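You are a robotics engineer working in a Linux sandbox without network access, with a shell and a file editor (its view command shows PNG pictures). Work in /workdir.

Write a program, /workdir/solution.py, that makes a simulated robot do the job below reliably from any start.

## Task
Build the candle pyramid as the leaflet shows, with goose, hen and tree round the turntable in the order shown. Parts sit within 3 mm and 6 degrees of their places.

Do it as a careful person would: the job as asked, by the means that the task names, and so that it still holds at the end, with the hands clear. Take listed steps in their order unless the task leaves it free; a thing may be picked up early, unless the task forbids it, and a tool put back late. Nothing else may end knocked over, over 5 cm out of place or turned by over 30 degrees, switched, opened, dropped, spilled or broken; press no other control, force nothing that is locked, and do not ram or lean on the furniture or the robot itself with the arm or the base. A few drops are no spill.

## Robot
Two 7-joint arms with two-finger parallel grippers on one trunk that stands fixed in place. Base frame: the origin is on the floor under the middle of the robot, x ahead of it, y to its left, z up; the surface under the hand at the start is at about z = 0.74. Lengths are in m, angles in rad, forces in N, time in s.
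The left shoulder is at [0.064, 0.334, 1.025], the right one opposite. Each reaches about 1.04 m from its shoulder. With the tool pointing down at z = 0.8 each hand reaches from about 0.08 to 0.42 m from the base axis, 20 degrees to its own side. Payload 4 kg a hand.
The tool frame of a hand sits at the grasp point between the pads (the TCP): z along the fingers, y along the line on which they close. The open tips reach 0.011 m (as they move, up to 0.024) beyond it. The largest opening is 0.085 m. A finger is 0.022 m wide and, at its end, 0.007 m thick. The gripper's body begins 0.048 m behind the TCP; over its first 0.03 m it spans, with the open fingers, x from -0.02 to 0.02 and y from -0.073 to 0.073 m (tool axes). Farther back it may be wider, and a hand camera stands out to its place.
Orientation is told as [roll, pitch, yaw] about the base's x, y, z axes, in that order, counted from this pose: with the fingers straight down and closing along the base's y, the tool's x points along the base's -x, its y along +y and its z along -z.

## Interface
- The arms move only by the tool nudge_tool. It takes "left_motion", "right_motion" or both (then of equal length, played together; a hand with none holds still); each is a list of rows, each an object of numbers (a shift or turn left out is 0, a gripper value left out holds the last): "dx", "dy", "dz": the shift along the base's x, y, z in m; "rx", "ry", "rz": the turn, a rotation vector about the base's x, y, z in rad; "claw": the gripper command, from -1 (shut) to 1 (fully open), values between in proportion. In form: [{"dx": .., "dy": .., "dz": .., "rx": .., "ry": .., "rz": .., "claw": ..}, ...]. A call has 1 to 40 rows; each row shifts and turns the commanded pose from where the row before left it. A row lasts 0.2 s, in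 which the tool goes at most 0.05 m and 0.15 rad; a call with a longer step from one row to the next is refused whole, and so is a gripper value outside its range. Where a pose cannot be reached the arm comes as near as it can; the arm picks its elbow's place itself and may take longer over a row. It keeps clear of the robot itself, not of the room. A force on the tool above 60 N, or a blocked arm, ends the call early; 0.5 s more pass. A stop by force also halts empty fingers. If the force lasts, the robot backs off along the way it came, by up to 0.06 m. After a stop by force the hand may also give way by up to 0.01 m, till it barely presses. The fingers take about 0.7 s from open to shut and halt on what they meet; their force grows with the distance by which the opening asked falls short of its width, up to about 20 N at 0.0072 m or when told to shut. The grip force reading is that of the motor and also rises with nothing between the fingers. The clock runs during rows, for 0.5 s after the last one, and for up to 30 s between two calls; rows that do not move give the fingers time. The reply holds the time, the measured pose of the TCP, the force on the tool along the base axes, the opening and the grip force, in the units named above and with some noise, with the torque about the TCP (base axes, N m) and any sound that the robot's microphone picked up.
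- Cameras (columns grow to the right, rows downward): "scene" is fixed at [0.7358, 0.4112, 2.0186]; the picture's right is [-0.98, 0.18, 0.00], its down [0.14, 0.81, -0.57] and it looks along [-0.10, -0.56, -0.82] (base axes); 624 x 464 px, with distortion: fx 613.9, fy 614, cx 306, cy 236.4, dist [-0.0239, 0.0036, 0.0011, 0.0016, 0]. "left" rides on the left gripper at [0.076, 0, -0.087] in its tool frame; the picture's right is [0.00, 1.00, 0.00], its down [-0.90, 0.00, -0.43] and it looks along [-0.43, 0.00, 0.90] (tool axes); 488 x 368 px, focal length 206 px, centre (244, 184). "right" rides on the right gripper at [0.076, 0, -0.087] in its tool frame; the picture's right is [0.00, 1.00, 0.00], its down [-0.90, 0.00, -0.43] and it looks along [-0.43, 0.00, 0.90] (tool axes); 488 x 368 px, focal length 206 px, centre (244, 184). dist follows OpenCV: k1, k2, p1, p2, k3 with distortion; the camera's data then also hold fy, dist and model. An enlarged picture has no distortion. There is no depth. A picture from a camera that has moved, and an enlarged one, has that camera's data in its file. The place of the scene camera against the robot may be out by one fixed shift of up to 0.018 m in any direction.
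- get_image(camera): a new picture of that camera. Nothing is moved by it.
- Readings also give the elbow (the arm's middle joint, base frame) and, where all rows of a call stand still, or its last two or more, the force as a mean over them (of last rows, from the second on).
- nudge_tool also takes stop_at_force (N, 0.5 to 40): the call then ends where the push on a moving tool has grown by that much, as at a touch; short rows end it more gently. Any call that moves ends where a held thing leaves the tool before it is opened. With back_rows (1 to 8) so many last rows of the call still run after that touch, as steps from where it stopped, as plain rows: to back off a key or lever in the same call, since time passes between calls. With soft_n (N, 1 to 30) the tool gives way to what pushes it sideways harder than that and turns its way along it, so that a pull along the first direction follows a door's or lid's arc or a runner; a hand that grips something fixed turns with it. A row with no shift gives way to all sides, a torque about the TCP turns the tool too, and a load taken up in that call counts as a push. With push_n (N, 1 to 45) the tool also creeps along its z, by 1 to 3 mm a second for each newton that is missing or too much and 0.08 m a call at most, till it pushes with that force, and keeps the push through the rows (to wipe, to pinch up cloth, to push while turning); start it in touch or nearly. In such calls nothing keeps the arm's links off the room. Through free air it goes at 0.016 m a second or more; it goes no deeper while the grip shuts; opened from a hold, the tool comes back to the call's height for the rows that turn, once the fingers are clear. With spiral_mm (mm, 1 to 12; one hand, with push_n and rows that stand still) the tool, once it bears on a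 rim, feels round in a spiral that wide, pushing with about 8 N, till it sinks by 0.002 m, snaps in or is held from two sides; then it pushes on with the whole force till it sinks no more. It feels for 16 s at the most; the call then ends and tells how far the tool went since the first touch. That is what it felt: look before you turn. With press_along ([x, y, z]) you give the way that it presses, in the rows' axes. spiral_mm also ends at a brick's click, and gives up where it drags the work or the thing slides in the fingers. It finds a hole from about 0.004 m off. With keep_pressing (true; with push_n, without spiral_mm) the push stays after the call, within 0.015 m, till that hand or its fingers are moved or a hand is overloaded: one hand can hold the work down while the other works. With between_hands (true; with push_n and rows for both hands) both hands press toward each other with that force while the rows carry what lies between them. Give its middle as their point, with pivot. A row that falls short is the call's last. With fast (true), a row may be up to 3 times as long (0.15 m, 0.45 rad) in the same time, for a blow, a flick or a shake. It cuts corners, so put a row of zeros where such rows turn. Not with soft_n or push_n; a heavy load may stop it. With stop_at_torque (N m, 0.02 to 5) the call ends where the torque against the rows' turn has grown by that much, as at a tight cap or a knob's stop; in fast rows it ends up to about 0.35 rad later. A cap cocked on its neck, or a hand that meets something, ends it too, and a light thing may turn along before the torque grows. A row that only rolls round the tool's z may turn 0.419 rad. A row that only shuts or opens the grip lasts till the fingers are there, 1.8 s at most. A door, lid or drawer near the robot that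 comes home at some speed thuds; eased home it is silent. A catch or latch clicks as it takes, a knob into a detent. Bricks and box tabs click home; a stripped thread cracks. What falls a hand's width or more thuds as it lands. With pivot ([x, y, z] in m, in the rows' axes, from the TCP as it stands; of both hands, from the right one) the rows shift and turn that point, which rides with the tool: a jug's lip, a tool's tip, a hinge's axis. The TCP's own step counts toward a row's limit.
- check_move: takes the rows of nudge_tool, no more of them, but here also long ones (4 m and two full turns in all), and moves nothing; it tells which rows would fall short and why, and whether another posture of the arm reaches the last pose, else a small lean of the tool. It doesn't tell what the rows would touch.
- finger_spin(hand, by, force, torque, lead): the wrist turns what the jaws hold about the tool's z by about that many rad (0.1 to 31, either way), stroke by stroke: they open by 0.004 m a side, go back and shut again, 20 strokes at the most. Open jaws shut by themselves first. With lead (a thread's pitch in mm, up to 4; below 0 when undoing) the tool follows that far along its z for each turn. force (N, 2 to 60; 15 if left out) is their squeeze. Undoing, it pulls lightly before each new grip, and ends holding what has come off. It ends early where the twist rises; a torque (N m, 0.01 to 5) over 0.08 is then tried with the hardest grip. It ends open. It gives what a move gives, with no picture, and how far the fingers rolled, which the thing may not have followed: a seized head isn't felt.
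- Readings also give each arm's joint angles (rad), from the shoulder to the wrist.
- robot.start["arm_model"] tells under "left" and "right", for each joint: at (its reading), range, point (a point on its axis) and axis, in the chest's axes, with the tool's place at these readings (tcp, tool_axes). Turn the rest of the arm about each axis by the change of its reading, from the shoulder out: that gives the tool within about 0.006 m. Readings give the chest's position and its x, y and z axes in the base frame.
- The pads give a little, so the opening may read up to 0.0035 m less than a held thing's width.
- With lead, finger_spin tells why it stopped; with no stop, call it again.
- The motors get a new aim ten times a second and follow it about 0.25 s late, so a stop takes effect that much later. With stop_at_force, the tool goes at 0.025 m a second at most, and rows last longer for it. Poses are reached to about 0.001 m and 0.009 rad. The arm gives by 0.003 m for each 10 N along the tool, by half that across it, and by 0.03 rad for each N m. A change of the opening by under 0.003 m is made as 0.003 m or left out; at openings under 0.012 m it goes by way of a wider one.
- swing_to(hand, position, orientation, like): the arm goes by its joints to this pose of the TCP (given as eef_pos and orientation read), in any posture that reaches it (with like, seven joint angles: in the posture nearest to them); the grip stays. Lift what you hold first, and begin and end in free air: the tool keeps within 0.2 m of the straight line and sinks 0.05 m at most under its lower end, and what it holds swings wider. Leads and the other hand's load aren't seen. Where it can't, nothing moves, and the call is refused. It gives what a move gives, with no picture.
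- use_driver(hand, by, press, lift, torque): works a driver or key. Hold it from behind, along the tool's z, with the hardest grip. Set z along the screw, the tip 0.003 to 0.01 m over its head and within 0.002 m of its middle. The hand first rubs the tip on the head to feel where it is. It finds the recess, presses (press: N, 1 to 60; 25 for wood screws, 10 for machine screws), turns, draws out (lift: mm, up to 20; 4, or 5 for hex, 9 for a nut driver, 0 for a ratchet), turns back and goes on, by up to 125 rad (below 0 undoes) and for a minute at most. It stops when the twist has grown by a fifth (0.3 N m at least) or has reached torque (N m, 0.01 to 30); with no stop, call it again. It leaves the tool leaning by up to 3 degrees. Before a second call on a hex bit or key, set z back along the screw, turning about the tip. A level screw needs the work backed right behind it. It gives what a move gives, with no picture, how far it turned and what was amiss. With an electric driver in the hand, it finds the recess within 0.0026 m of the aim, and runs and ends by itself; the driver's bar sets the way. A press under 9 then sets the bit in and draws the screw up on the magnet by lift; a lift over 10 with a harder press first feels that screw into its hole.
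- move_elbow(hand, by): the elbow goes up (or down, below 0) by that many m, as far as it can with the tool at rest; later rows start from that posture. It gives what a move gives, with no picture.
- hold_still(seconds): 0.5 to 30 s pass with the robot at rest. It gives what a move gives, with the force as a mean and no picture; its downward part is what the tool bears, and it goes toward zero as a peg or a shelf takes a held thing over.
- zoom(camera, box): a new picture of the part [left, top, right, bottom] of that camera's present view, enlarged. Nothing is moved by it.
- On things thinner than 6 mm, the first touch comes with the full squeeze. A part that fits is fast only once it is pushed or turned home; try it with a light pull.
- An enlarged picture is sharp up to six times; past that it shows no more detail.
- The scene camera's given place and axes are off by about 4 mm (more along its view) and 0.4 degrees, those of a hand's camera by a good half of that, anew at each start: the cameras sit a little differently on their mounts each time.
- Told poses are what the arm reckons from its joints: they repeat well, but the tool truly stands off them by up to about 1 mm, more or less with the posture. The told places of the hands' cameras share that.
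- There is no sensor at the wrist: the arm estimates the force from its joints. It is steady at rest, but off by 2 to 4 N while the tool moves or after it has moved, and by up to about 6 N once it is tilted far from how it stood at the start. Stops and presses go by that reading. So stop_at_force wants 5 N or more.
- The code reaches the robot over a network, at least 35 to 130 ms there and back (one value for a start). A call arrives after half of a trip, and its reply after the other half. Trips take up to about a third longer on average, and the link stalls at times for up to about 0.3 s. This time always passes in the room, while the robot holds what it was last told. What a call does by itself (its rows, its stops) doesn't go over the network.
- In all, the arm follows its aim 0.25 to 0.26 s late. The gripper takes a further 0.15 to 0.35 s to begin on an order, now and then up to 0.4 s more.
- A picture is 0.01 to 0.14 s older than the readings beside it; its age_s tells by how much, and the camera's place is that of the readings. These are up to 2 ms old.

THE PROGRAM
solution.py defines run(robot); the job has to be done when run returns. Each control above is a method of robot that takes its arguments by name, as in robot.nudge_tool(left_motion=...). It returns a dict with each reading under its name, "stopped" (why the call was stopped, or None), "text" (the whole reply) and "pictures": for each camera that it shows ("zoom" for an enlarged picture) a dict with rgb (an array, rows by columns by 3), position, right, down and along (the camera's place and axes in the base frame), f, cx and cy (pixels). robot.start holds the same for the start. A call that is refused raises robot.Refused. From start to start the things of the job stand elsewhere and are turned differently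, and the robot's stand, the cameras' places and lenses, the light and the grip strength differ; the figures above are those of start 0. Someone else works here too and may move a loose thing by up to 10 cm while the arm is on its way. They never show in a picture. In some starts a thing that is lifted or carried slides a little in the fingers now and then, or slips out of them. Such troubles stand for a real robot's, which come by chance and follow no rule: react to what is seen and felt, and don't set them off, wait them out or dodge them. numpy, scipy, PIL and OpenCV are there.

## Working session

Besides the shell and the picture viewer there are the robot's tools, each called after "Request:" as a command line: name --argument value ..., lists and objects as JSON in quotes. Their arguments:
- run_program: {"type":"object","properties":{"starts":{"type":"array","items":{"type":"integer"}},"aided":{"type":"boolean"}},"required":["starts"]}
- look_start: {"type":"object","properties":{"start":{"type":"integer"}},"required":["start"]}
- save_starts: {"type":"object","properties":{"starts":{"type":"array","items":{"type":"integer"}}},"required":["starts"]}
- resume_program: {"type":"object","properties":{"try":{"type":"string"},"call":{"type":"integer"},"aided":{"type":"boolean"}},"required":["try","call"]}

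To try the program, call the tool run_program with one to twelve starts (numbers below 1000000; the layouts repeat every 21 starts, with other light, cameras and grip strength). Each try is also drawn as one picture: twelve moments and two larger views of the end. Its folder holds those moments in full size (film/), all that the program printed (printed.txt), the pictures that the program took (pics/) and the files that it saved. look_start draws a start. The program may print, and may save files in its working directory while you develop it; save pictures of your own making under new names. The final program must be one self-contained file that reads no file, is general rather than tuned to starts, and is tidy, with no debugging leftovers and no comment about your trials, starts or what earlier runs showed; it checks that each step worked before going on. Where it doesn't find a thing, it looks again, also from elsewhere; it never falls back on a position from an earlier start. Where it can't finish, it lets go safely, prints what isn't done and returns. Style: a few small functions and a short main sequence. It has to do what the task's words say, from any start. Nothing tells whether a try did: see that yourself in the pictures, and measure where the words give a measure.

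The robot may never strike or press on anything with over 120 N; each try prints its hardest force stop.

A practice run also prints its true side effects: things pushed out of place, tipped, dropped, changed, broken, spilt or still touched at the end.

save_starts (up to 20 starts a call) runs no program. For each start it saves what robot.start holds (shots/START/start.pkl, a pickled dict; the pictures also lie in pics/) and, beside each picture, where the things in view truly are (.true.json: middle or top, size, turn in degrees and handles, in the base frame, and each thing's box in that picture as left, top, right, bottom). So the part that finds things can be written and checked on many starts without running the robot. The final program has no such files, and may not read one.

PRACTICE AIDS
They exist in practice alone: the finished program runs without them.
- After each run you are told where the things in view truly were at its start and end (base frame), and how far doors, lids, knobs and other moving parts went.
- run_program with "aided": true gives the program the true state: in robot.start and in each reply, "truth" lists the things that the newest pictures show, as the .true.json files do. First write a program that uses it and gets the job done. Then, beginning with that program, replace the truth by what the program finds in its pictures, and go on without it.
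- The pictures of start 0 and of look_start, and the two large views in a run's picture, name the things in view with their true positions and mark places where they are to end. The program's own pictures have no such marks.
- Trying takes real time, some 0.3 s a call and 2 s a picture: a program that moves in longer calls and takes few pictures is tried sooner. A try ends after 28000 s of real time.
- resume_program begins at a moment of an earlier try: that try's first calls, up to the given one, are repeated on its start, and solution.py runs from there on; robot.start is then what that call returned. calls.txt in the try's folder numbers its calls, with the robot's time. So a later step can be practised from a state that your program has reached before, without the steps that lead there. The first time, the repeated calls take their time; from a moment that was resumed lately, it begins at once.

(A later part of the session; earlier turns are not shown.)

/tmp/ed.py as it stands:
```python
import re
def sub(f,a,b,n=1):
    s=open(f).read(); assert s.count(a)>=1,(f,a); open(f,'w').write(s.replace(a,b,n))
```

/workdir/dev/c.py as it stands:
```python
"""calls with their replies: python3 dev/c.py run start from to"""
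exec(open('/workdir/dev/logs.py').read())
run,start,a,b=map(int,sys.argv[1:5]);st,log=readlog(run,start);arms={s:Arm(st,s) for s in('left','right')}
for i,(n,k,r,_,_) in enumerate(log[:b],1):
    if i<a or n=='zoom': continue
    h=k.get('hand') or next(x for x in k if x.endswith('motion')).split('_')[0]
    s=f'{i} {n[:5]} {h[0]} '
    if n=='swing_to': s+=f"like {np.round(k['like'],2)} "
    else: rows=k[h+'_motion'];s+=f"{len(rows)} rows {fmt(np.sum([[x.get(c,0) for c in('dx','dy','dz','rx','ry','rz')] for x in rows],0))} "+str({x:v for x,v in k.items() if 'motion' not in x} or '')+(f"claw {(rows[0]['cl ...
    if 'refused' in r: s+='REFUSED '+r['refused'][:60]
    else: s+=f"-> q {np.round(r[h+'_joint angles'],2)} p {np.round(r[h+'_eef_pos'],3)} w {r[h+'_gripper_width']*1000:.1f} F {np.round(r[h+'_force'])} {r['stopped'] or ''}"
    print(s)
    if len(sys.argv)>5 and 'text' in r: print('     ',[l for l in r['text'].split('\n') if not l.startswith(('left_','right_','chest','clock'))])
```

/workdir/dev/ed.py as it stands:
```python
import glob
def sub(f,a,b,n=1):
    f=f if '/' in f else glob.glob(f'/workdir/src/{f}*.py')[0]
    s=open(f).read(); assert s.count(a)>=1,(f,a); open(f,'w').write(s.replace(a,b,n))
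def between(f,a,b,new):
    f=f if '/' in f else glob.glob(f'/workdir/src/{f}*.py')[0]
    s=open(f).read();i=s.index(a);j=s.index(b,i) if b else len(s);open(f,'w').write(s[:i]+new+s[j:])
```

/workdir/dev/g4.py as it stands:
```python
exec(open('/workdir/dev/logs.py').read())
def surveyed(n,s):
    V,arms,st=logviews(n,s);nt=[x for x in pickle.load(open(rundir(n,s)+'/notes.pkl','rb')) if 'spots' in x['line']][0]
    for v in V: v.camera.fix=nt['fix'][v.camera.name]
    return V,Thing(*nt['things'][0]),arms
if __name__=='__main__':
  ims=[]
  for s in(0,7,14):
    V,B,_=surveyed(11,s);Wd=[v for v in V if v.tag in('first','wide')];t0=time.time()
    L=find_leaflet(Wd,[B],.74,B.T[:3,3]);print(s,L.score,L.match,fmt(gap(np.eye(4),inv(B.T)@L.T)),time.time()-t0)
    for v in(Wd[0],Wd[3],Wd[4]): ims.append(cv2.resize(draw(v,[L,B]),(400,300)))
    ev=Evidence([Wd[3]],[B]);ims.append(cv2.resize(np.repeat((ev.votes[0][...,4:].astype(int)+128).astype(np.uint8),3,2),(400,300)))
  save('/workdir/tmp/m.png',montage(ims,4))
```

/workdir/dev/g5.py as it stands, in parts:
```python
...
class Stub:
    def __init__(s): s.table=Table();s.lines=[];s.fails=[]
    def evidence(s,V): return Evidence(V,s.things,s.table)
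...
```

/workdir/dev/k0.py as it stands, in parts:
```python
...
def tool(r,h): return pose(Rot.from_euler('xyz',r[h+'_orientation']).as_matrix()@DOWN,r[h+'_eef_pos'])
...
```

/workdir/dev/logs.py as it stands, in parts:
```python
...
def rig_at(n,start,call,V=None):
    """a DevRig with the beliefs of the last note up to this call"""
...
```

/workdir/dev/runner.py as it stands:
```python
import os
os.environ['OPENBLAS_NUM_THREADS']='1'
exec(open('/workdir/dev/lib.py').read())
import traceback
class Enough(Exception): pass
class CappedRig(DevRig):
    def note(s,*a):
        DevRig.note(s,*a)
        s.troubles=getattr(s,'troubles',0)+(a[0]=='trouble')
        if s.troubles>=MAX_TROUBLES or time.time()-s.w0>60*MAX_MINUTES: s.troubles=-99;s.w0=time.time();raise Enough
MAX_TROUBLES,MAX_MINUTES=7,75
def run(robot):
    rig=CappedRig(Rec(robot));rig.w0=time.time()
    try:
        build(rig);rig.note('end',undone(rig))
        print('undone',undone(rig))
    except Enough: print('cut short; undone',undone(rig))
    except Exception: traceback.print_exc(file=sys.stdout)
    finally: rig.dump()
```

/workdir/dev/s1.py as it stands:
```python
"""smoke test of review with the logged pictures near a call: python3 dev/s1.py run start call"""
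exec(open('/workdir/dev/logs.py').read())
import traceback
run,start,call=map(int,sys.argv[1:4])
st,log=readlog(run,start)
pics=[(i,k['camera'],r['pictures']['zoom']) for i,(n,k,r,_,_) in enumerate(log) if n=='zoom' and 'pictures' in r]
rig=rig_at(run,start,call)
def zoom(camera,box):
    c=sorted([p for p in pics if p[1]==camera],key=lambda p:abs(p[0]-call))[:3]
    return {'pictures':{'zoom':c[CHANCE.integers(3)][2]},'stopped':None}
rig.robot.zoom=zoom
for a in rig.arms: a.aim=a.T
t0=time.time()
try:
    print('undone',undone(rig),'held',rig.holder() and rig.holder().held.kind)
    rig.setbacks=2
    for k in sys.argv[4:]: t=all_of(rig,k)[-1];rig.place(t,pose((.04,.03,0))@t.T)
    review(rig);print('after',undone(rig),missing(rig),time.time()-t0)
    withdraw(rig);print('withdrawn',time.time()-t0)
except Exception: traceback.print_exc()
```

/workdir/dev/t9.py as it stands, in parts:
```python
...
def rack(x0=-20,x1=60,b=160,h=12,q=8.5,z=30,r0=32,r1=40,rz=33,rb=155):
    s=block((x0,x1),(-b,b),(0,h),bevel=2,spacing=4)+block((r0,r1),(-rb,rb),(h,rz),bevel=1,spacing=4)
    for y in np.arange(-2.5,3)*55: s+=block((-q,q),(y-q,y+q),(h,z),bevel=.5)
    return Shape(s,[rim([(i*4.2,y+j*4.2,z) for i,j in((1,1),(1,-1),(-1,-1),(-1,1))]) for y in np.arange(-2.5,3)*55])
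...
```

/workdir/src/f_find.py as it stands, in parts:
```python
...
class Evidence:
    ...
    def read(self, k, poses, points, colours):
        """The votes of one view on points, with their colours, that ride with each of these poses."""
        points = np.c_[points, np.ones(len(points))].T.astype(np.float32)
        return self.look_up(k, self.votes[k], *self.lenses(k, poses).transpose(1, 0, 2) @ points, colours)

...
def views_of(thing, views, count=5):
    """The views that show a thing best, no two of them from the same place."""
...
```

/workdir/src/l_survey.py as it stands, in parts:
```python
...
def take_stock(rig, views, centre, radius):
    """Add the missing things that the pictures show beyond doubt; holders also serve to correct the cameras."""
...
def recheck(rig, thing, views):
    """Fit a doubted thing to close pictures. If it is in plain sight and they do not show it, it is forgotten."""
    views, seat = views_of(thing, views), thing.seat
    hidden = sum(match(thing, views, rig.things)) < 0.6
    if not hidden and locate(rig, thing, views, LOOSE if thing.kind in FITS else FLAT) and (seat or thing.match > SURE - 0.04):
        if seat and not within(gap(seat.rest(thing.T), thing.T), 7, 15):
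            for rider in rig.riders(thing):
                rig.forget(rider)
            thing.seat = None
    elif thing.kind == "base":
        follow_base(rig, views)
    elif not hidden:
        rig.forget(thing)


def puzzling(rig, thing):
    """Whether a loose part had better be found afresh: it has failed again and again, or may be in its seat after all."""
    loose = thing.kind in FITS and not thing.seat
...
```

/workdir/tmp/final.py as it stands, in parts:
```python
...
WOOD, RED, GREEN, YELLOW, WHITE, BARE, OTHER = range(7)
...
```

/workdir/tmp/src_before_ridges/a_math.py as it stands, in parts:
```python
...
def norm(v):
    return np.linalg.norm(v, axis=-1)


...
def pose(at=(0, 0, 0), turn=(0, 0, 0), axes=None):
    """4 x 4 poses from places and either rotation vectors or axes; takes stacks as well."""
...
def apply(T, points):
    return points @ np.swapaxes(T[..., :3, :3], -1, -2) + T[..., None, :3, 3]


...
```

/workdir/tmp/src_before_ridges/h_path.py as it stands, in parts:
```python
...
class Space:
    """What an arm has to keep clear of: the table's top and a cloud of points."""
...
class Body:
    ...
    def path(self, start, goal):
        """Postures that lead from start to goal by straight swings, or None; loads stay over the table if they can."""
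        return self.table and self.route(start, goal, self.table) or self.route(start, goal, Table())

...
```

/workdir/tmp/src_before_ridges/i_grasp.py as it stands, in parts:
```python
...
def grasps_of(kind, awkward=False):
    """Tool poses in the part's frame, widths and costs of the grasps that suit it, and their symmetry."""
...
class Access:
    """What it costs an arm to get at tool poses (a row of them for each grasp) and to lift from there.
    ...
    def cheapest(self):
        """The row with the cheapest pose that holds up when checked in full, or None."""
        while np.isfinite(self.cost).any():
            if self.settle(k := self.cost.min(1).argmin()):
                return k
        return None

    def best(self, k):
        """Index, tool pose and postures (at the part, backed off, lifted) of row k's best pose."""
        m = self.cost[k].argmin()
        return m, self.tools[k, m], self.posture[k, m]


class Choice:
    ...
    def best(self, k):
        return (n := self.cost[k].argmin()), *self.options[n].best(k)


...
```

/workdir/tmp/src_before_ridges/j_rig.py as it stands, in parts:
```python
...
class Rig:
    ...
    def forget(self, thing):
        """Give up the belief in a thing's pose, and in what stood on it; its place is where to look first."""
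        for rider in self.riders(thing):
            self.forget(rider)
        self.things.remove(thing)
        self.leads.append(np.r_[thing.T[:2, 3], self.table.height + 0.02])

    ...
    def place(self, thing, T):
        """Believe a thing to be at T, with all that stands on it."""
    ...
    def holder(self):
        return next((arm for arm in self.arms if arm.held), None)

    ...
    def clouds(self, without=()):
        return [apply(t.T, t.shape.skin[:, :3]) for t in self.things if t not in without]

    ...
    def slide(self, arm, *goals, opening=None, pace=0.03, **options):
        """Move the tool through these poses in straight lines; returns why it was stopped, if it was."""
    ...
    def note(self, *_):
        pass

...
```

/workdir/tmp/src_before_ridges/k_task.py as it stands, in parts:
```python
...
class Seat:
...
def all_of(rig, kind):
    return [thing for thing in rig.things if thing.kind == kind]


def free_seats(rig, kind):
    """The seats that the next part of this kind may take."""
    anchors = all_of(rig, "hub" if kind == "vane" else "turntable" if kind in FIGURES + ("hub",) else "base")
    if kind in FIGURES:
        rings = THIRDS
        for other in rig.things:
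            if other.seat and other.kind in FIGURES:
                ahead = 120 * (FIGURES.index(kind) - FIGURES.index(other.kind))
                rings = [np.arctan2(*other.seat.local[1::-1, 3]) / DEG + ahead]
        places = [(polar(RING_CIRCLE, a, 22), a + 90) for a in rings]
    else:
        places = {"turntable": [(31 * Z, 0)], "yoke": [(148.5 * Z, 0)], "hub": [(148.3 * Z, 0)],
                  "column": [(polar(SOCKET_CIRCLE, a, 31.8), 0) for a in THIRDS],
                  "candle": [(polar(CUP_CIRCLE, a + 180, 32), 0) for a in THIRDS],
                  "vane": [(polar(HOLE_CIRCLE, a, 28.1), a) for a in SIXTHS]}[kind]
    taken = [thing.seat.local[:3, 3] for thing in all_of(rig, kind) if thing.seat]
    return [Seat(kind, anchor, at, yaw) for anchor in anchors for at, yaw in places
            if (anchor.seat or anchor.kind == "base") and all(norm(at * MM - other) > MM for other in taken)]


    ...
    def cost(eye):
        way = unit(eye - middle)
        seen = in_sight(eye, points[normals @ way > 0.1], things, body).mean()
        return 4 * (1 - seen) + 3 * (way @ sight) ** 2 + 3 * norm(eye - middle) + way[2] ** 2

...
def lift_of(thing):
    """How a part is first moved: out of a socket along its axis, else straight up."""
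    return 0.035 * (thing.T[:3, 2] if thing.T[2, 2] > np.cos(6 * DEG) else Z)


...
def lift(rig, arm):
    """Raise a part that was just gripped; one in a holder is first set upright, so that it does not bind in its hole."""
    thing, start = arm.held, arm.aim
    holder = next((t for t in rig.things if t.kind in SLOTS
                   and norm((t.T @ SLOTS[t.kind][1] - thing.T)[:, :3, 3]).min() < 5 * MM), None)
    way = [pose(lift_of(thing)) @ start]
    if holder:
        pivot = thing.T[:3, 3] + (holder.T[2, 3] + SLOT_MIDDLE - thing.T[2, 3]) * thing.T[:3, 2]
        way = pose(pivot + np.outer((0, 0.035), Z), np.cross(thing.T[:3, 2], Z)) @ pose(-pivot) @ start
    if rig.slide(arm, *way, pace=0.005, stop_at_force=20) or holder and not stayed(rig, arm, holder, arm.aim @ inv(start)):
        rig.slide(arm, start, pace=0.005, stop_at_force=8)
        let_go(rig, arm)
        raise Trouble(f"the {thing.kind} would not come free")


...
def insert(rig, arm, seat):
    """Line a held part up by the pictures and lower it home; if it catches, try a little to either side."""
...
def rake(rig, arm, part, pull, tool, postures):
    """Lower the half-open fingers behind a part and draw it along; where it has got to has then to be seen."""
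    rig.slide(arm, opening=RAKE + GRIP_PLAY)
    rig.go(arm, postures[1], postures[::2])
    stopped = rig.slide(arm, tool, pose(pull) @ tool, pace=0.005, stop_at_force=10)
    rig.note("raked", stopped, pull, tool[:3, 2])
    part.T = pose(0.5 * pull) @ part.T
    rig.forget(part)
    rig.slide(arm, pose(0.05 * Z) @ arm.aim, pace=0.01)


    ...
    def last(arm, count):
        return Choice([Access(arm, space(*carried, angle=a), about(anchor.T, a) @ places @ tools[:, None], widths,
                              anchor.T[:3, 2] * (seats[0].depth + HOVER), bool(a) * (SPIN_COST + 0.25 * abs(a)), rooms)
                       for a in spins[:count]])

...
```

```bash
cd /workdir && export OPENBLAS_NUM_THREADS=1 && python3 - <<'EOF'
import sys;sys.path.insert(0,'dev')
from ed import *
sub('k_task','''    holder = next((t for t in rig.things if t.kind in SLOTS
                   and norm((t.T @ SLOTS[t.kind][1] - thing.T)[:, :3, 3]).min() < 5 * MM), None)
''','''    holder = next((t for t in rig.things if thing in kept_in(rig, t)), None)
''')
sub('k_task','''def free_seats(''','''def kept_in(rig, holder):
    """The parts that stand in the slots of a stand or a rack."""
    slots = holder.T @ SLOTS[holder.kind][1] if holder.kind in SLOTS else []
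    return [thing for thing in rig.things if any(norm((slot - thing.T)[:3, 3]) < 5 * MM for slot in slots)]


def free_seats(''')
sub('l_survey','''    views, seat = views_of(thing, views), thing.seat
''','''    views, seat, kept = views_of(thing, views), thing.seat, kept_in(rig, thing)
''')
sub('l_survey','''    elif not hidden:
        rig.forget(thing)
''','''    elif not hidden:
        rig.forget(thing)
    for part in kept:
        if thing not in rig.things or part not in kept_in(rig, thing):
            rig.forget(part)
''')
EOF
(timeout 570 python3 dev/g5.py "[14,3,11,0]" > tmp/a.txt 2>&1 &) ; timeout 570 python3 dev/g5.py "[15,8,5,17]"; sleep 15; cat tmp/a.txt
```

```text
EXC AttributeError("'Stub' object has no attribute 'part'")
15 22 s MISS ['yoke', 'turntable', 'hub', 'tree', 'hen', 'goose', 'block', 'tripod', 'column', 'column', 'column', 'candle', 'candle', 'candle', 'vane', 'vane', 'vane', 'vane', 'vane', 'vane'] weak:  | fails 
EXC AttributeError("'Stub' object has no attribute 'part'")
8 25 s MISS ['yoke', 'turntable', 'hub', 'tree', 'hen', 'goose', 'block', 'tripod', 'column', 'column', 'column', 'candle', 'candle', 'candle', 'vane', 'vane', 'vane', 'vane', 'vane', 'vane'] weak: rack 0.69 e0 | fails 
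EXC AttributeError("'Stub' object has no attribute 'part'")
5 20 s MISS ['yoke', 'turntable', 'hub', 'tree', 'hen', 'goose', 'block', 'tripod', 'column', 'column', 'column', 'candle', 'candle', 'candle', 'vane', 'vane', 'vane', 'vane', 'vane', 'vane'] weak:  | fails 
EXC AttributeError("'Stub' object has no attribute 'part'")
17 22 s MISS ['yoke', 'turntable', 'hub', 'tree', 'hen', 'goose', 'block', 'tripod', 'column', 'column', 'column', 'candle', 'candle', 'candle', 'vane', 'vane', 'vane', 'vane', 'vane', 'vane'] weak: rack 0.64 e0 | fails 
EXC AttributeError("'Stub' object has no attribute 'part'")
14 20 s MISS ['yoke', 'turntable', 'hub', 'tree', 'hen', 'goose', 'block', 'tripod', 'column', 'column', 'column', 'candle', 'candle', 'candle', 'vane', 'vane', 'vane', 'vane', 'vane', 'vane'] weak: stan 0.61 e0 rack 0.64 e0 | fails 
EXC AttributeError("'Stub' object has no attribute 'part'")
3 26 s MISS ['yoke', 'turntable', 'hub', 'tree', 'hen', 'goose', 'block', 'tripod', 'column', 'column', 'column', 'candle', 'candle', 'candle', 'vane', 'vane', 'vane', 'vane', 'vane', 'vane'] weak: rack 0.67 e0 | fails 
EXC AttributeError("'Stub' object has no attribute 'part'")
11 23 s MISS ['yoke', 'turntable', 'hub', 'tree', 'hen', 'goose', 'block', 'tripod', 'column', 'column', 'column', 'candle', 'candle', 'candle', 'vane', 'vane', 'vane', 'vane', 'vane', 'vane'] weak: rack 0.69 e0 | fails 
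EXC AttributeError("'Stub' object has no attribute 'part'")
0 22 s MISS ['yoke', 'turntable', 'hub', 'tree', 'hen', 'goose', 'block', 'tripod', 'column', 'column', 'column', 'candle', 'candle', 'candle', 'vane', 'vane', 'vane', 'vane', 'vane', 'vane'] weak: stan 0.70 e0 rack 0.69 e0 | fails 
```

```bash
cd /workdir && export OPENBLAS_NUM_THREADS=1 && sed -i 's/def __init__(s): s.table=Table();/def __init__(s): s.part=None;s.table=Table();/' dev/g5.py && (timeout 575 python3 dev/g5.py "[14,3,11,0]" > tmp/a.txt 2>&1 &) ; timeout 570 python3 dev/g5.py "[15,8,5,17]"; sleep 5; cat tmp/a.txt
```

```text
15 92 s MISS [] weak:  | fails 
8 85 s MISS [] weak: rack 0.68 e0 | fails 
5 99 s MISS [] weak:  | fails 
17 94 s MISS [] weak: rack 0.63 e0 | fails 
14 95 s MISS [] weak: stan 0.61 e0 rack 0.64 e0 tree 0.69 e1 hen 0.67 e2 goos 0.70 e1 vane 0.69 e121 | fails vane0.53
3 132 s MISS [] weak: rack 0.67 e0 | fails vane0.33
11 97 s MISS [] weak: rack 0.69 e0 | fails 
```

```bash
cd /workdir && export OPENBLAS_NUM_THREADS=1 && cp dev/runner.py solution.py && python3 dev/build.py && timeout 500 python3 dev/s1.py 2>&1 | tail -5 | cut -c1-200
```

```text
unused in rake {'stopped'}
2554 lines; longest 130
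Traceback (most recent call last):
  File "/workdir/dev/s1.py", line 4, in <module>
    run,start,call=map(int,sys.argv[1:4])
    ^^^^^^^^^^^^^^
ValueError: not enough values to unpack (expected 3, got 0)
```

```bash
cd /workdir && export OPENBLAS_NUM_THREADS=1 && python3 - <<'EOF'
import sys;sys.path.insert(0,'dev')
from ed import *
sub('k_task','''    stopped = rig.slide(arm, tool, pose(pull) @ tool, pace=0.005, stop_at_force=10)
    rig.note("raked", stopped, pull, tool[:3, 2])
''','''    rig.slide(arm, tool, pose(pull) @ tool, pace=0.005, stop_at_force=10)
    rig.note("raked", pull, tool[:3, 2])
''')
EOF
cat dev/s1.py | cut -c1-200; timeout 500 python3 dev/s1.py 18 16 163 2>&1 | tail -12 | cut -c1-200
```

```text
"""smoke test of review with the logged pictures near a call: python3 dev/s1.py run start call"""
exec(open('/workdir/dev/logs.py').read())
import traceback
run,start,call=map(int,sys.argv[1:4])
st,log=readlog(run,start)
pics=[(i,k['camera'],r['pictures']['zoom']) for i,(n,k,r,_,_) in enumerate(log) if n=='zoom' and 'pictures' in r]
rig=rig_at(run,start,call)
def zoom(camera,box):
    c=sorted([p for p in pics if p[1]==camera],key=lambda p:abs(p[0]-call))[:3]
    return {'pictures':{'zoom':c[CHANCE.integers(3)][2]},'stopped':None}
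rig.robot.zoom=zoom
for a in rig.arms: a.aim=a.T
t0=time.time()
try:
    print('undone',undone(rig),'held',rig.holder() and rig.holder().held.kind)
    rig.setbacks=2
    for k in sys.argv[4:]: t=all_of(rig,k)[-1];rig.place(t,pose((.04,.03,0))@t.T)
    review(rig);print('after',undone(rig),missing(rig),time.time()-t0)
    withdraw(rig);print('withdrawn',time.time()-t0)
except Exception: traceback.print_exc()
0 t=0 c=8 slot candle(0.87) 1.1 [-2.4 4.0 -1.1 | 2.9 1.7 17.6]
0 t=0 c=11 found column(0.52) 0.1549
0 t=0 c=14 found candle(0.78) 0.331
0 t=0 c=15 found candle(0.89) 0.2886
0 t=0 c=15 slot column(0.39) 0.3894 [-2.2 4.5 -16.8 | 2.6 0.1 24.5]
0 t=0 c=20 found column(0.50) 0.3373
0 t=0 c=23 slot column(0.45) 0.4881 [3.1 1.5 -21.2 | 4.4 -1.1 -18.0]
0 t=0 c=27 found column(0.50) 0.1999
0 t=0 c=28 slot column(0.39) 0.4052 [6.5 -1.7 -24.7 | 0.8 -4.1 -14.3]
0 t=0 c=36 found column(0.78) 0.3958
after ['turntable', 'goose', 'hen', 'tree', 'column', 'yoke', 'candle', 'hub', 'vane'] [] 36.299999952316284
withdrawn 36.41671061515808
```

Request:
run_program --starts '[53,56,31]'

```text
start 53: the program ran to its end; ended at 1243 s after 823 calls; force stops 0; side effects: none; picture: runs/019_start53/film.png
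truly, at the start (base frame, m): pyramid base middle [0.651, -0.438, 0.764], turned -135.0 degrees; turned column middle [0.795, -0.175, 0.82], turned -121.0 degrees; pyramid candle middle [0.744, -0.144, 0.791], turned -121.0 degrees; turned column middle [0.767, -0.223, 0.82], turned -121.0 degrees; pyramid candle middle [0.715, -0.192, 0.791], turned -121.0 degrees; turned column middle [0.738, -0.27, 0.82], turned -121.0 degrees; pyramid candle middle [0.687, -0.239, 0.791], turned -121.0 degrees; pyramid turntable middle [0.96, 0.02, 0.819], turned -146.0 degrees; wooden goose middle [0.501, -0.35, 0.765], turned -13.0 degrees; wooden hen middle [0.571, -0.285, 0.759], turned 146.0 degrees; wooden apple tree middle [0.322, -0.663, 0.765], turned -97.0 degrees; pyramid yoke middle [0.982, -0.473, 0.746], turned 116.0 degrees; vane hub middle [0.333, -0.549, 0.767], turned -153.0 degrees; pyramid vane middle [0.393, -0.427, 0.751], turned 8.0 degrees; pyramid vane middle [0.455, -0.6, 0.759], turned -60.0 degrees; pyramid vane middle [0.308, -0.849, 0.751], turned -60.0 degrees
truly, at the end (base frame, m): pyramid base middle [0.651, -0.438, 0.764], turned -135.0 degrees; turned column middle [0.703, -0.491, 0.837], turned -59.0 degrees; pyramid candle middle [0.742, -0.414, 0.809], turned -122.0 degrees; turned column middle [0.579, -0.458, 0.837], turned -172.0 degrees; pyramid candle middle [0.584, -0.372, 0.809], turned 158.0 degrees; turned column middle [0.67, -0.367, 0.837], turned -138.0 degrees; pyramid candle middle [0.626, -0.53, 0.809], turned -127.0 degrees; pyramid turntable middle [0.65, -0.438, 0.853], turned 117.0 degrees; wooden goose middle [0.647, -0.473, 0.818], turned -4.0 degrees; wooden hen middle [0.682, -0.425, 0.812], turned 117.0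 degrees; wooden apple tree middle [0.622, -0.42, 0.818], turned -19.0 degrees; pyramid yoke middle [0.663, -0.452, 0.895], turned -135.0 degrees; vane hub middle [0.65, -0.438, 0.946], turned 47.0 degrees; pyramid vane middle [0.629, -0.369, 0.944], turned 107.0 degrees; pyramid vane middle [0.72, -0.455, 0.944], turned -13.0 degrees; pyramid vane middle [0.7, -0.386, 0.945], turned 46.0 degrees
Setback: no way was found to bring a yoke to its place.
Setback: no way was found to bring a yoke to its place.
undone []

start 56: the program ran to its end; ended at 1189 s after 834 calls; force stops 0; side effects: none; picture: runs/019_start56/film.png
truly, at the start (base frame, m): pyramid base middle [0.401, 0.62, 0.764], turned -48.0 degrees; turned column middle [0.17, 0.815, 0.82], turned -48.0 degrees; pyramid candle middle [0.126, 0.775, 0.791], turned -48.0 degrees; turned column middle [0.207, 0.774, 0.82], turned -48.0 degrees; pyramid candle middle [0.162, 0.734, 0.791], turned -48.0 degrees; turned column middle [0.244, 0.734, 0.82], turned -48.0 degrees; pyramid candle middle [0.199, 0.693, 0.791], turned -48.0 degrees; pyramid turntable middle [0.103, 0.983, 0.82], turned -113.0 degrees; wooden goose middle [0.279, 0.486, 0.765], turned 37.0 degrees; wooden hen middle [0.523, 0.344, 0.759], turned 114.0 degrees; wooden apple tree middle [0.577, 0.266, 0.765], turned -104.0 degrees; pyramid yoke middle [0.334, 0.894, 0.75], turned 140.0 degrees; vane hub middle [0.66, 0.198, 0.767], turned 158.0 degrees; pyramid vane middle [0.529, 0.514, 0.772], turned 46.0 degrees; pyramid vane middle [0.569, 0.476, 0.772], turned 46.0 degrees; pyramid vane middle [0.784, 0.373, 0.751], turned -112.0 degrees
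truly, at the end (base frame, m): pyramid base middle [0.401, 0.62, 0.764], turned -48.0 degrees; turned column middle [0.331, 0.644, 0.837], turned 148.0 degrees; pyramid candle middle [0.382, 0.712, 0.809], turned -63.0 degrees; turned column middle [0.416, 0.548, 0.837], turned -45.0 degrees; pyramid candle middle [0.49, 0.59, 0.809], turned -66.0 degrees; turned column middle [0.456, 0.67, 0.837], turned -61.0 degrees; pyramid candle middle [0.331, 0.558, 0.809], turned -56.0 degrees; pyramid turntable middle [0.401, 0.62, 0.853], turned 156.0 degrees; wooden goose middle [0.416, 0.649, 0.818], turned 157.0 degrees; wooden apple tree middle [0.421, 0.591, 0.818], turned -54.0 degrees; pyramid yoke middle [0.383, 0.626, 0.895], turned 72.0 degrees; vane hub middle [0.401, 0.62, 0.946], turned 21.0 degrees; pyramid vane middle [0.334, 0.594, 0.944], turned -159.0 degrees; pyramid vane middle [0.412, 0.691, 0.944], turned 81.0 degrees; pyramid vane middle [0.345, 0.665, 0.944], turned 141.0 degrees; pyramid vane middle [0.468, 0.646, 0.944], turned 21.0 degrees
Setback: the hen is not where it was.
Setback: the hub slipped out of the left hand.
undone []

start 31: the program ran to its end; ended at 1355 s after 912 calls; force stops 0; side effects: none; picture: runs/019_start31/film.png
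truly, at the start (base frame, m): pyramid base middle [0.727, 0.044, 0.764], turned -92.0 degrees; turned column middle [0.673, 0.325, 0.82], turned -85.0 degrees; pyramid candle middle [0.613, 0.32, 0.791], turned -85.0 degrees; turned column middle [0.677, 0.27, 0.82], turned -85.0 degrees; pyramid candle middle [0.617, 0.265, 0.791], turned -85.0 degrees; turned column middle [0.682, 0.215, 0.82], turned -85.0 degrees; pyramid candle middle [0.622, 0.21, 0.791], turned -85.0 degrees; pyramid turntable middle [0.597, 0.529, 0.821], turned -150.0 degrees; wooden goose middle [0.563, -0.018, 0.765], turned -177.0 degrees; wooden hen middle [0.601, -0.331, 0.759], turned 67.0 degrees; wooden apple tree middle [0.854, -0.293, 0.765], turned -100.0 degrees; pyramid yoke middle [0.904, 0.379, 0.751], turned 48.0 degrees; vane hub middle [0.57, -0.427, 0.767], turned 19.0 degrees; pyramid vane middle [0.749, -0.145, 0.758], turned -20.0 degrees; pyramid vane middle [0.643, -0.236, 0.748], turned -106.0 degrees; pyramid vane middle [0.733, -0.23, 0.772], turned 2.0 degrees
truly, at the end (base frame, m): pyramid base middle [0.727, 0.044, 0.764], turned -92.0 degrees; turned column middle [0.693, 0.11, 0.837], turned -99.0 degrees; pyramid candle middle [0.778, 0.123, 0.809], turned -59.0 degrees; turned column middle [0.688, -0.018, 0.837], turned -65.0 degrees; pyramid candle middle [0.771, -0.039, 0.809], turned -115.0 degrees; turned column middle [0.801, 0.041, 0.837], turned -94.0 degrees; pyramid candle middle [0.633, 0.048, 0.809], turned -93.0 degrees; pyramid turntable middle [0.728, 0.044, 0.853], turned 132.0 degrees; wooden goose middle [0.753, 0.066, 0.818], turned 132.0 degrees; wooden hen middle [0.696, 0.056, 0.812], turned -108.0 degrees; wooden apple tree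 middle [0.734, 0.011, 0.818], turned -56.0 degrees; pyramid yoke middle [0.719, 0.06, 0.895], turned 28.0 degrees; vane hub middle [0.728, 0.044, 0.946], turned 41.0 degrees; pyramid vane middle [0.74, -0.027, 0.945], turned -81.0 degrees; pyramid vane middle [0.674, -0.004, 0.944], turned -139.0 degrees; pyramid vane middle [0.796, 0.021, 0.944], turned -19.0 degrees
Setback: the vane slipped out of the left hand.
Setback: the right hand did not get its hold on the vane.
Setback: no way was found to bring a vane to its place.
Setback: the right hand did not get its hold on the vane.
Setback: the right hand did not get its hold on the vane.
undone []
```

```bash
cd /workdir && export OPENBLAS_NUM_THREADS=1 && python3 - <<'EOF'
import cv2,numpy as np
ims=[cv2.imread(f'runs/019_start{s}/film.png') for s in(53,56,31)]
print(ims[0].shape)
cv2.imwrite('tmp/v.png',np.vstack([im[600:,:] for im in ims]))
EOF
ls runs/019_start53/film; for s in 53 56 31; do echo == $s; grep -E "trouble|review|raked" runs/019_start$s/notes.txt | cut -c1-130; tail -1 runs/019_start$s/notes.txt; done
```

```text
(1000, 1280, 3)
00_0s.png
01_43s.png
02_84s.png
03_142s.png
04_209s.png
05_294s.png
06_414s.png
07_585s.png
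08_811s.png
09_950s.png
10_1112s.png
11_1243s.png
== 53
295 t=461 c=235 trouble no way was found to bring a yoke to its place
307 t=473 c=236 review v145,146,147,148,149,150,151,152,153,154 []
307 t=473 c=237 trouble no way was found to bring a yoke to its place
319 t=477 c=238 review v155,156,157,158,159,160,161,162,163,164 [yoke]
823 t=1242 c=364 review v357,358,359,360,361 []
823 t=1242 c=364 end []
== 56
177 t=275 c=212 trouble the hen is not where it was
188 t=283 c=214 review v87,88,89,90,91,92,93,94 [hen]
477 t=686 c=316 trouble the hub slipped out of the left hand
489 t=698 c=318 review v222,223,224,225,226,227,228,229,230 [hub]
834 t=1189 c=397 review v364,365,366,367,368 []
834 t=1189 c=397 end []
== 31
485 t=687 c=298 trouble the vane slipped out of the left hand
495 t=696 c=300 review v239,240,241,242,243,244,245 [vane]
719 t=1026 c=365 trouble the right hand did not get its hold on the vane
747 t=1065 c=372 review v339,340,341,342,343,344,345,346,347,348,349,350 []
747 t=1065 c=373 trouble no way was found to bring a vane to its place
774 t=1102 c=380 review v356,357,358,359,360,361,362,363,364,365,366,367 [vane]
795 t=1151 c=392 trouble the right hand did not get its hold on the vane
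802 t=1155 c=393 review v375,376,377,378,379 []
814 t=1177 c=396 trouble the right hand did not get its hold on the vane
822 t=1182 c=398 review v382,383,384,385,386 [vane]
912 t=1354 c=444 review v415,416,417,418,419 []
912 t=1354 c=444 end []
```

View /workdir/tmp/v.png

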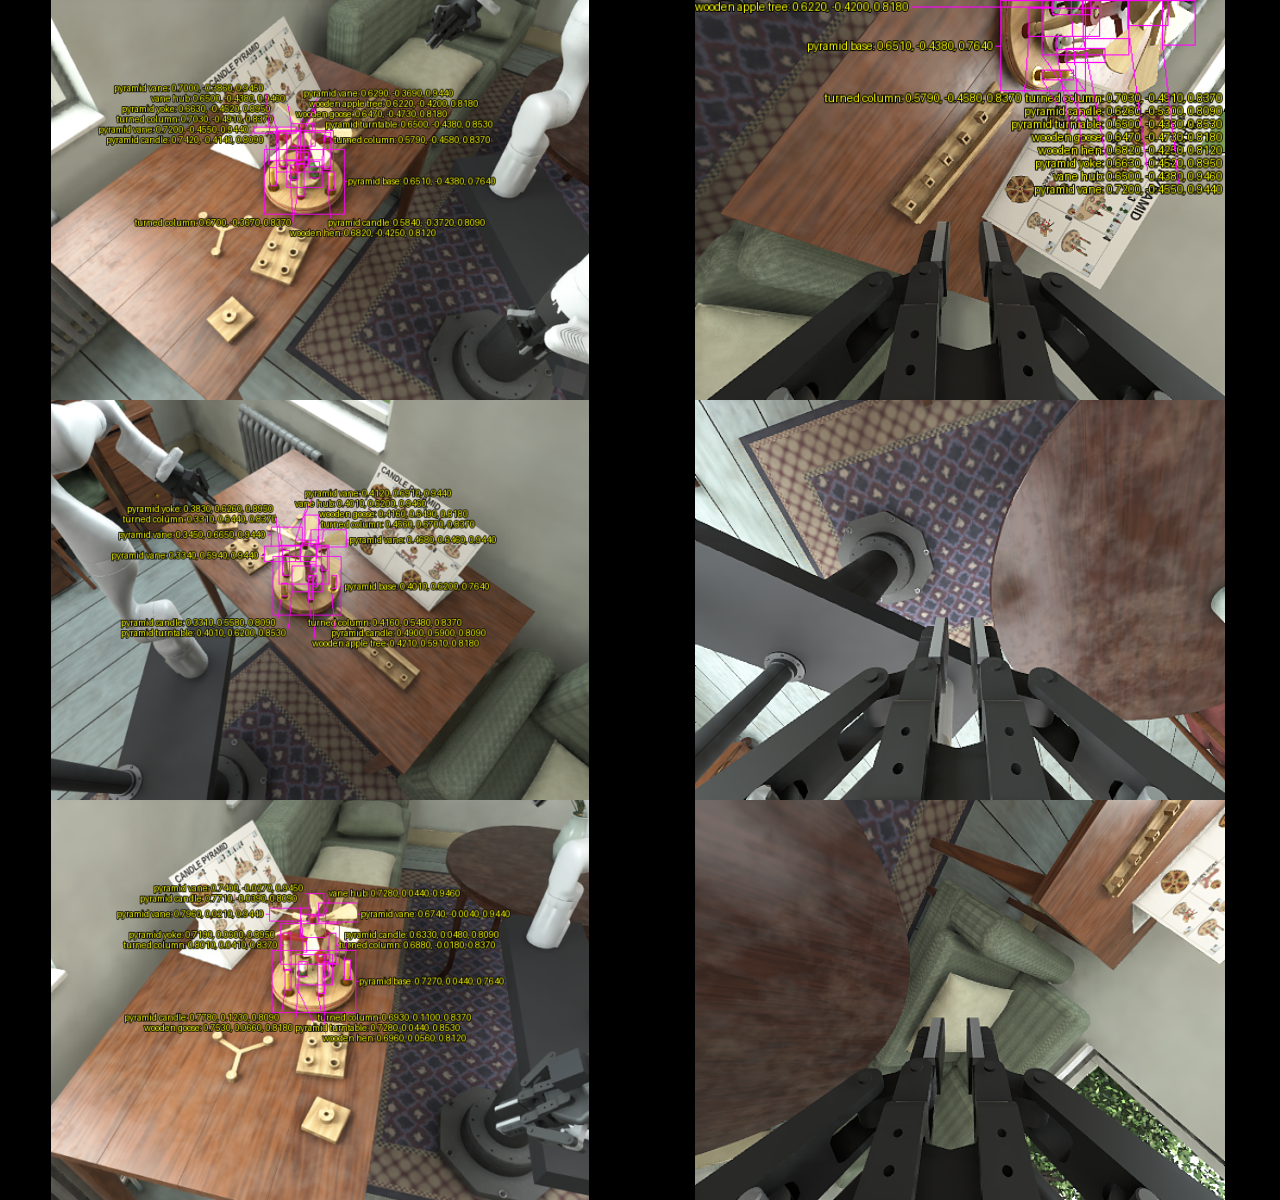

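```bash
cd /workdir && export OPENBLAS_NUM_THREADS=1 && cat > dev/last.py <<'EOF'
"""the end of some tries, from the program's last scene pictures: python3 dev/last.py run"""
import sys,glob,cv2,numpy as np,json
ims=[]
for d in sorted(sum((glob.glob(f'/workdir/runs/{int(r):03d}_start*') for r in sys.argv[1:]),[])):
    P=sorted(glob.glob(d+'/pics/*.png'),key=lambda p:int(p.split('/')[-1].split('_')[0]))[-8:]
    def wood(p):
        im=cv2.imread(p).astype(int);h,w=im.shape[:2];c=im[h//4:3*h//4,w//4:3*w//4];return ((c[...,2]-c[...,1]>60)&(c[...,1]-c[...,0]<12)).sum()
    im=cv2.imread(max(P[-5:],key=wood));h,w=im.shape[:2];im=cv2.resize(im[:,(w-h)//2:(w+h)//2],(430,430),interpolation=cv2.INTER_CUBIC);cv2.putText(im,d.split('/')[-1],(3,16),0,.6,(0,255,0),1);ims.append(im)
while len(ims)%3: ims.append(ims[0]*0)
cv2.imwrite('/workdir/tmp/v.png',np.vstack([np.hstack(ims[i:i+3]) for i in range(0,len(ims),3)]))
EOF
ls runs/019_start53/pics | tail -4; python3 dev/last.py 19; python3 dev/n.py 19 53 290 345 | grep -v "slot\|seat \|refused" | cut -c1-130; echo; python3 dev/n.py 19 56 170 210 | grep -v "slot\|seat \|refused" | cut -c1-130;  python3 dev/n.py 19 56 466 520 | grep -v "slot\|seat \|refused" | cut -c1-130; python3 dev/c.py 19 56 470 477 | cut -c1-60,100-260
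```

```text
876_zoom.json
876_zoom.png
877_zoom.json
877_zoom.png
295 locate column(0.68) v142,143,144 5 [-0.5 -0.4 -0.5 | 0.0 0.1 0.6]
295 measure column(0.66) base(0.84) v142,143,144 [-0.1 -0.1 0.1 | -0.0 -0.0 0.0]
295 plan yoke 999 any None [0.018] 0
295 trouble no way was found to bring a yoke to its place
307 doubted vane(0.85) (np.float64(0.6), np.float64(0.35294117647058826)) vane(0.90) [0.9 2.1 0.1 | -2.1 -0.5 -0.3]
307 review v145,146,147,148,149,150,151,152,153,154 []
307 plan yoke 999 any None [0.018] 0
307 trouble no way was found to bring a yoke to its place
319 doubted vane(0.85) (np.float64(0.5843137254901961), np.float64(0.3686274509803922)) vane(0.88) [0.9 2.1 0.1 | -2.1 -0.5 -0.3]
319 review v155,156,157,158,159,160,161,162,163,164 [yoke]
335 found yoke(0.96) 0.3647
335 plan yoke 9.279 right [76 29 47] [0.0298 0.018  0.018 ] 0
343 locate yoke(0.79) v170,171 0 [0.2 0.6 0.3 | -0.1 -0.2 0.0]

170 locate turntable(0.72) v82,83,84 3 [0.1 -0.1 -0.5 | -0.2 -0.0 0.4]
170 locate goose(0.87) v82,83,84 0 [0.2 -0.9 0.3 | -0.1 -0.2 0.9]
170 measure goose(0.87) turntable(0.73) v82,83,84 [0.1 -0.2 -0.0 | -0.1 -0.0 -0.0]
170 plan hen 1.223 left [42] [0.0168] 0
177 locate hen(0.00) v85,86 17 [-0.5 -0.1 -0.1 | -0.2 -0.3 1.0]
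177 trouble the hen is not where it was
188 doubted hub(0.91) (np.float64(0.5779376498800959), np.float64(0.3932853717026379)) hub(0.93) [1.1 -2.3 0.4 | 0.5 -0.3 -0.1]
188 doubted vane(0.89) (np.float64(0.5647058823529412), np.float64(0.38823529411764707)) vane(0.90) [1.0 -2.5 1.2 | -2.0 -1.4 -0.3
188 review v87,88,89,90,91,92,93,94 [hen]
200 found hen(0.81) 0.2291
200 plan hen 1.309 left [42] [0.0168] 0
205 locate hen(0.89) v100,101 0 [-0.6 1.1 0.7 | 0.5 0.2 0.9]
208 closed None 0.0164 0.0168
209 plan hen 0.8735 left [156] [0.0168] 0
466 locate candle(0.91) v217,218,219 0 [0.3 0.2 -0.1 | 0.0 -0.1 0.0]
466 measure candle(0.88) base(0.76) v217,218,219 [-0.0 0.0 -0.0 | -0.0 -0.0 0.0]
466 plan hub 0.2352 left [4] [0.0158] 0
471 locate hub(0.96) v220,221 0 [0.8 -0.5 -0.6 | 0.1 0.0 -0.1]
474 closed None 0.0156 0.0158
475 plan hub 0.09561 left [48] [0.0158] 0
477 trouble the hub slipped out of the left hand
489 doubted vane(0.89) (np.float64(0.5607843137254902), np.float64(0.39215686274509803)) vane(0.88) [0.9 -2.5 1.4 | -2.0 -1.2 -0.2
489 review v222,223,224,225,226,227,228,229,230 [hub]
503 found hub(0.79) -0.02269
503 found hub(0.93) 0.7586
503 plan hub 0.371 left [6] [0.0158] 0
508 locate hub(0.95) v236,237 0 [0.3 2.0 -0.9 | 0.1 -0.0 0.1]
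511 closed None 0.0156 0.0158
512 plan hub 0.08733 left [48] [0.0158] 0
518 locate hub(0.87) v238,239,240 0 [-0.3 -0.1 -1.2 | 0.2 -0.1 -0.1]
518 measure hub(0.87) turntable(0.64) v238,239,240 [-0.1 -0.0 0.1 | -0.0 -0.0 0.0]
472 nudge l 2 rows [7.2 -5.3 -29.8 | 0.1 0.0 -0.1] -> q [ 0. p [0.65  0.205 0.825] w 26.4 F [-0.  2.  0.] 
473 nudge l 5 rows [5.1 -3.7 -23.9 | 0.0 0.0 0.0] {'stop_at_2  2.3  -0.78 -2.03] p [0.655 0.202 0.801] w 26.4 F [ 1. -1. -0.] 
474 nudge l 1 rows [0.0 0.0 0.0 | 0.0 0.0 0.0] claw 0 -> q [03] p [0.655 0.202 0.801] w 15.6 F [1. 0. 0.] 
475 nudge l 7 rows [-0.0 -0.1 35.0 | 0.0 0.0 0.0] {'stop_at_   2.34 -0.85 -2.08] p [0.654 0.202 0.836] w 15.6 F [ 1. -0. -2.] 
476 swing l like [ 0.17  0.25  1.18  1.72  2.74 -1.12 -2.49].01 -2.2 ] p [0.614 0.414 0.955] w 0.0 F [-0.  5.  3.] stopped (left hand): the held thing left the tool; the commanded pose is now the measured one
477 nudge l 1 rows [0.0 0.0 0.0 | 0.0 0.0 0.0] claw 0 -> q [2 ] p [0.615 0.403 0.949] w 0.0 F [ 1. -0.  2.] 
```

View /workdir/tmp/v.png

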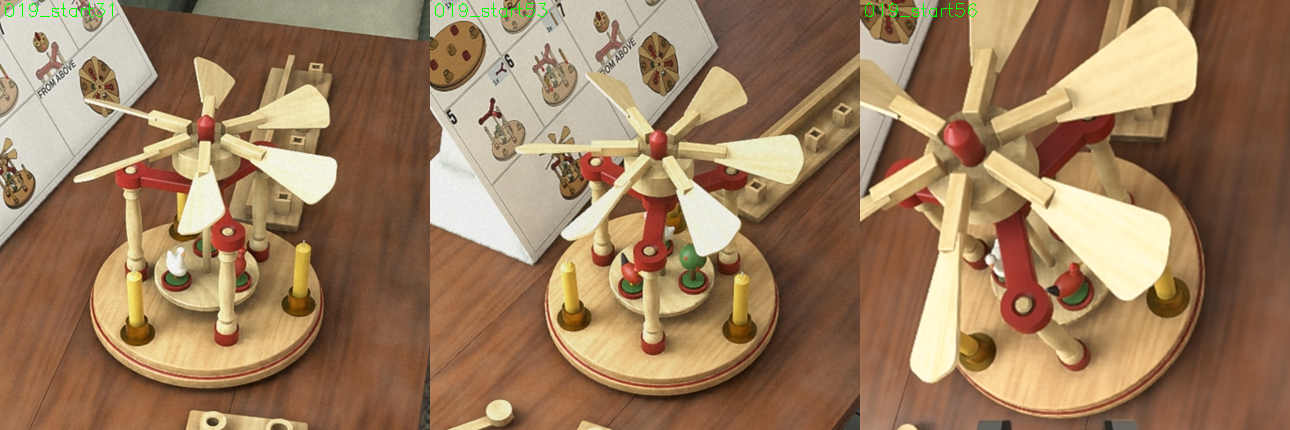

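```bash
cd /workdir && export OPENBLAS_NUM_THREADS=1 && sed -n 135,256p src/i_grasp.py | sed -n 1,62p; cat > dev/h6.py <<'EOF'
exec(open('/workdir/dev/logs.py').read())
for c in (295,335):
    rig=rig_at(19,53,c);y=all_of(rig,'yoke')[0];print(y.T[:3,3],y.T[2,:3],rig.table.height,all_of(rig,'tripod')[0].T[:3,3],apply(y.T,y.shape.hull)[:,2].min())
    tools,widths,costs,turns=grasps_of('yoke',True)
    for arm in rig.arms:
      for name,cl in (('all',rig.clouds([y])),('none',[np.zeros((1,3))])):
        a=Access(arm,Space(rig.table.height,cl),y.T@turns@tools[:,None],widths,lift_of(y),costs[:,None]);n0=np.isfinite(a.cost).sum();ok=[]
        while (k:=a.cheapest()) is not None: ok.append((int(k),a.best(k)[1][2,2].round(2).item()));a.cost[k]=np.inf
        print(c,arm.side,name,n0,ok)
EOF
timeout 300 python3 dev/h6.py
```

```text
    The costs start out hopeful; settle checks the best pose of one row in full.
    """

    def __init__(self, arm, space, tools, widths, lift, costs=0.0, rooms=GRIP_ROOM):
        self.arm, self.space, self.tools, self.widths, self.lift = arm, space, tools, widths, lift
        self.cost, self.posture, self.rooms = np.full(tools.shape[:2], np.inf), {}, np.broadcast_to(rooms, len(tools))
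        free = norm(tools[..., :3, 3] - arm.lengths[2] * tools[..., :3, 2] - arm.shoulder) < arm.lengths[:2].sum()
        free[free] = space.clearance(apply(tools[free], WRIST_BALLS[:, :3]), WRIST_BALLS[:, 3], 0.004) > 0.003
        for k in np.nonzero(free.any(1))[0]:
            points, radii = (v[::23] for v in hand_points(whole_mm(widths[k] + GRIP_PLAY)))
            free[k, free[k]] = space.clearance(apply(tools[k, free[k]], points), radii, 0.003) > self.rooms[k]
        if free.any():
            self.cost[free] = self.postures(tools[free])[1].min(1)
        self.cost += costs

    def postures(self, tools):
        q, cost = self.arm.postures(tools)
        return q, cost + 0.12 * abs(q - self.arm.q).max(-1)

    def settle(self, k):
        """Check the best pose of row k; returns whether that had been done before."""
        m = self.cost[k].argmin()
        if (k, m) in self.posture:
            return True
        tool, (points, radii) = self.tools[k, m], hand_points(whole_mm(self.widths[k] + GRIP_PLAY))
        way = np.vstack([backed(tool), pose(np.outer((0.15, 0.4, 0.7, 1), self.lift)) @ tool])
        caught = self.space.between_fingers(tool, self.widths[k], 0.7 * self.rooms[k])
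        room = 0 if caught else self.space.clearance(apply(way, points), radii, 0.01).min()
        (q,), (cost,) = self.postures(tool[None])
        for j in np.argsort(cost)[:3] if room > self.rooms[k] else ():
            postures, ok = self.arm.follow(q[j], way[[0, 4, 8]])
            balls = self.arm.balls(postures)[:2]
            if (np.isfinite(cost[j]) and ok.all() and self.space.clearance(*balls).min() > 0.006
                    and self.arm.mount_room(*balls).min() > TRAVEL_ROOM):
                self.cost[k, m] += cost[j] - cost.min() + 60 * (0.01 - room) + np.maximum(0.3 - postures[:, 3], 0).sum()
                self.posture[k, m] = postures
                return False
        self.cost[k, m] = np.inf
        return False

    def cheapest(self):
        """The row with the cheapest pose that holds up when checked in full, or None."""
        while np.isfinite(self.cost).any():
            if self.settle(k := self.cost.min(1).argmin()):
                return k
        return None

    def best(self, k):
        """Index, tool pose and postures (at the part, backed off, lifted) of row k's best pose."""
        m = self.cost[k].argmin()
        return m, self.tools[k, m], self.posture[k, m]


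class Choice:
    """The cheapest of several Accesses, grasp by grasp."""

    def __init__(self, options):
        self.options, self.cost = options, np.stack([option.cost.min(1) for option in options], 1)

    def settle(self, k):
        option = self.options[n := self.cost[k].argmin()]
        done, self.cost[k, n] = option.settle(k), option.cost[k].min()
[ 1.0011 -0.4658  0.7395] [ 0.0022 -0.0034  1.    ] 0.7399343198093711 [ 0.8955 -0.3079  0.74  ] 0.7391733291141028
295 left all 0 []
295 left none 0 []
295 right all 2 []
295 right none 11 [(1, -0.5), (37, -0.5), (102, -0.5), (87, -0.71), (85, -0.5), (75, -0.71), (73, -0.5), (86, -0.71), (74, -0.71), (104, -0.71), (103, -0.71)]
[ 0.9997 -0.4655  0.7394] [ 0.0022 -0.0026  1.    ] 0.7399343198093711 [ 0.8955 -0.3079  0.74  ] 0.7390730141429632
335 left all 0 []
335 left none 0 []
335 right all 4 [(77, -0.86), (76, -0.86)]
335 right none 13 [(1, -0.5), (37, -0.5), (87, -0.71), (75, -0.71), (102, -0.5), (73, -0.5), (85, -0.5), (74, -0.71), (86, -0.71), (104, -0.71), (103, -0.71), (77, -0.86), (76, -0.86)]
```

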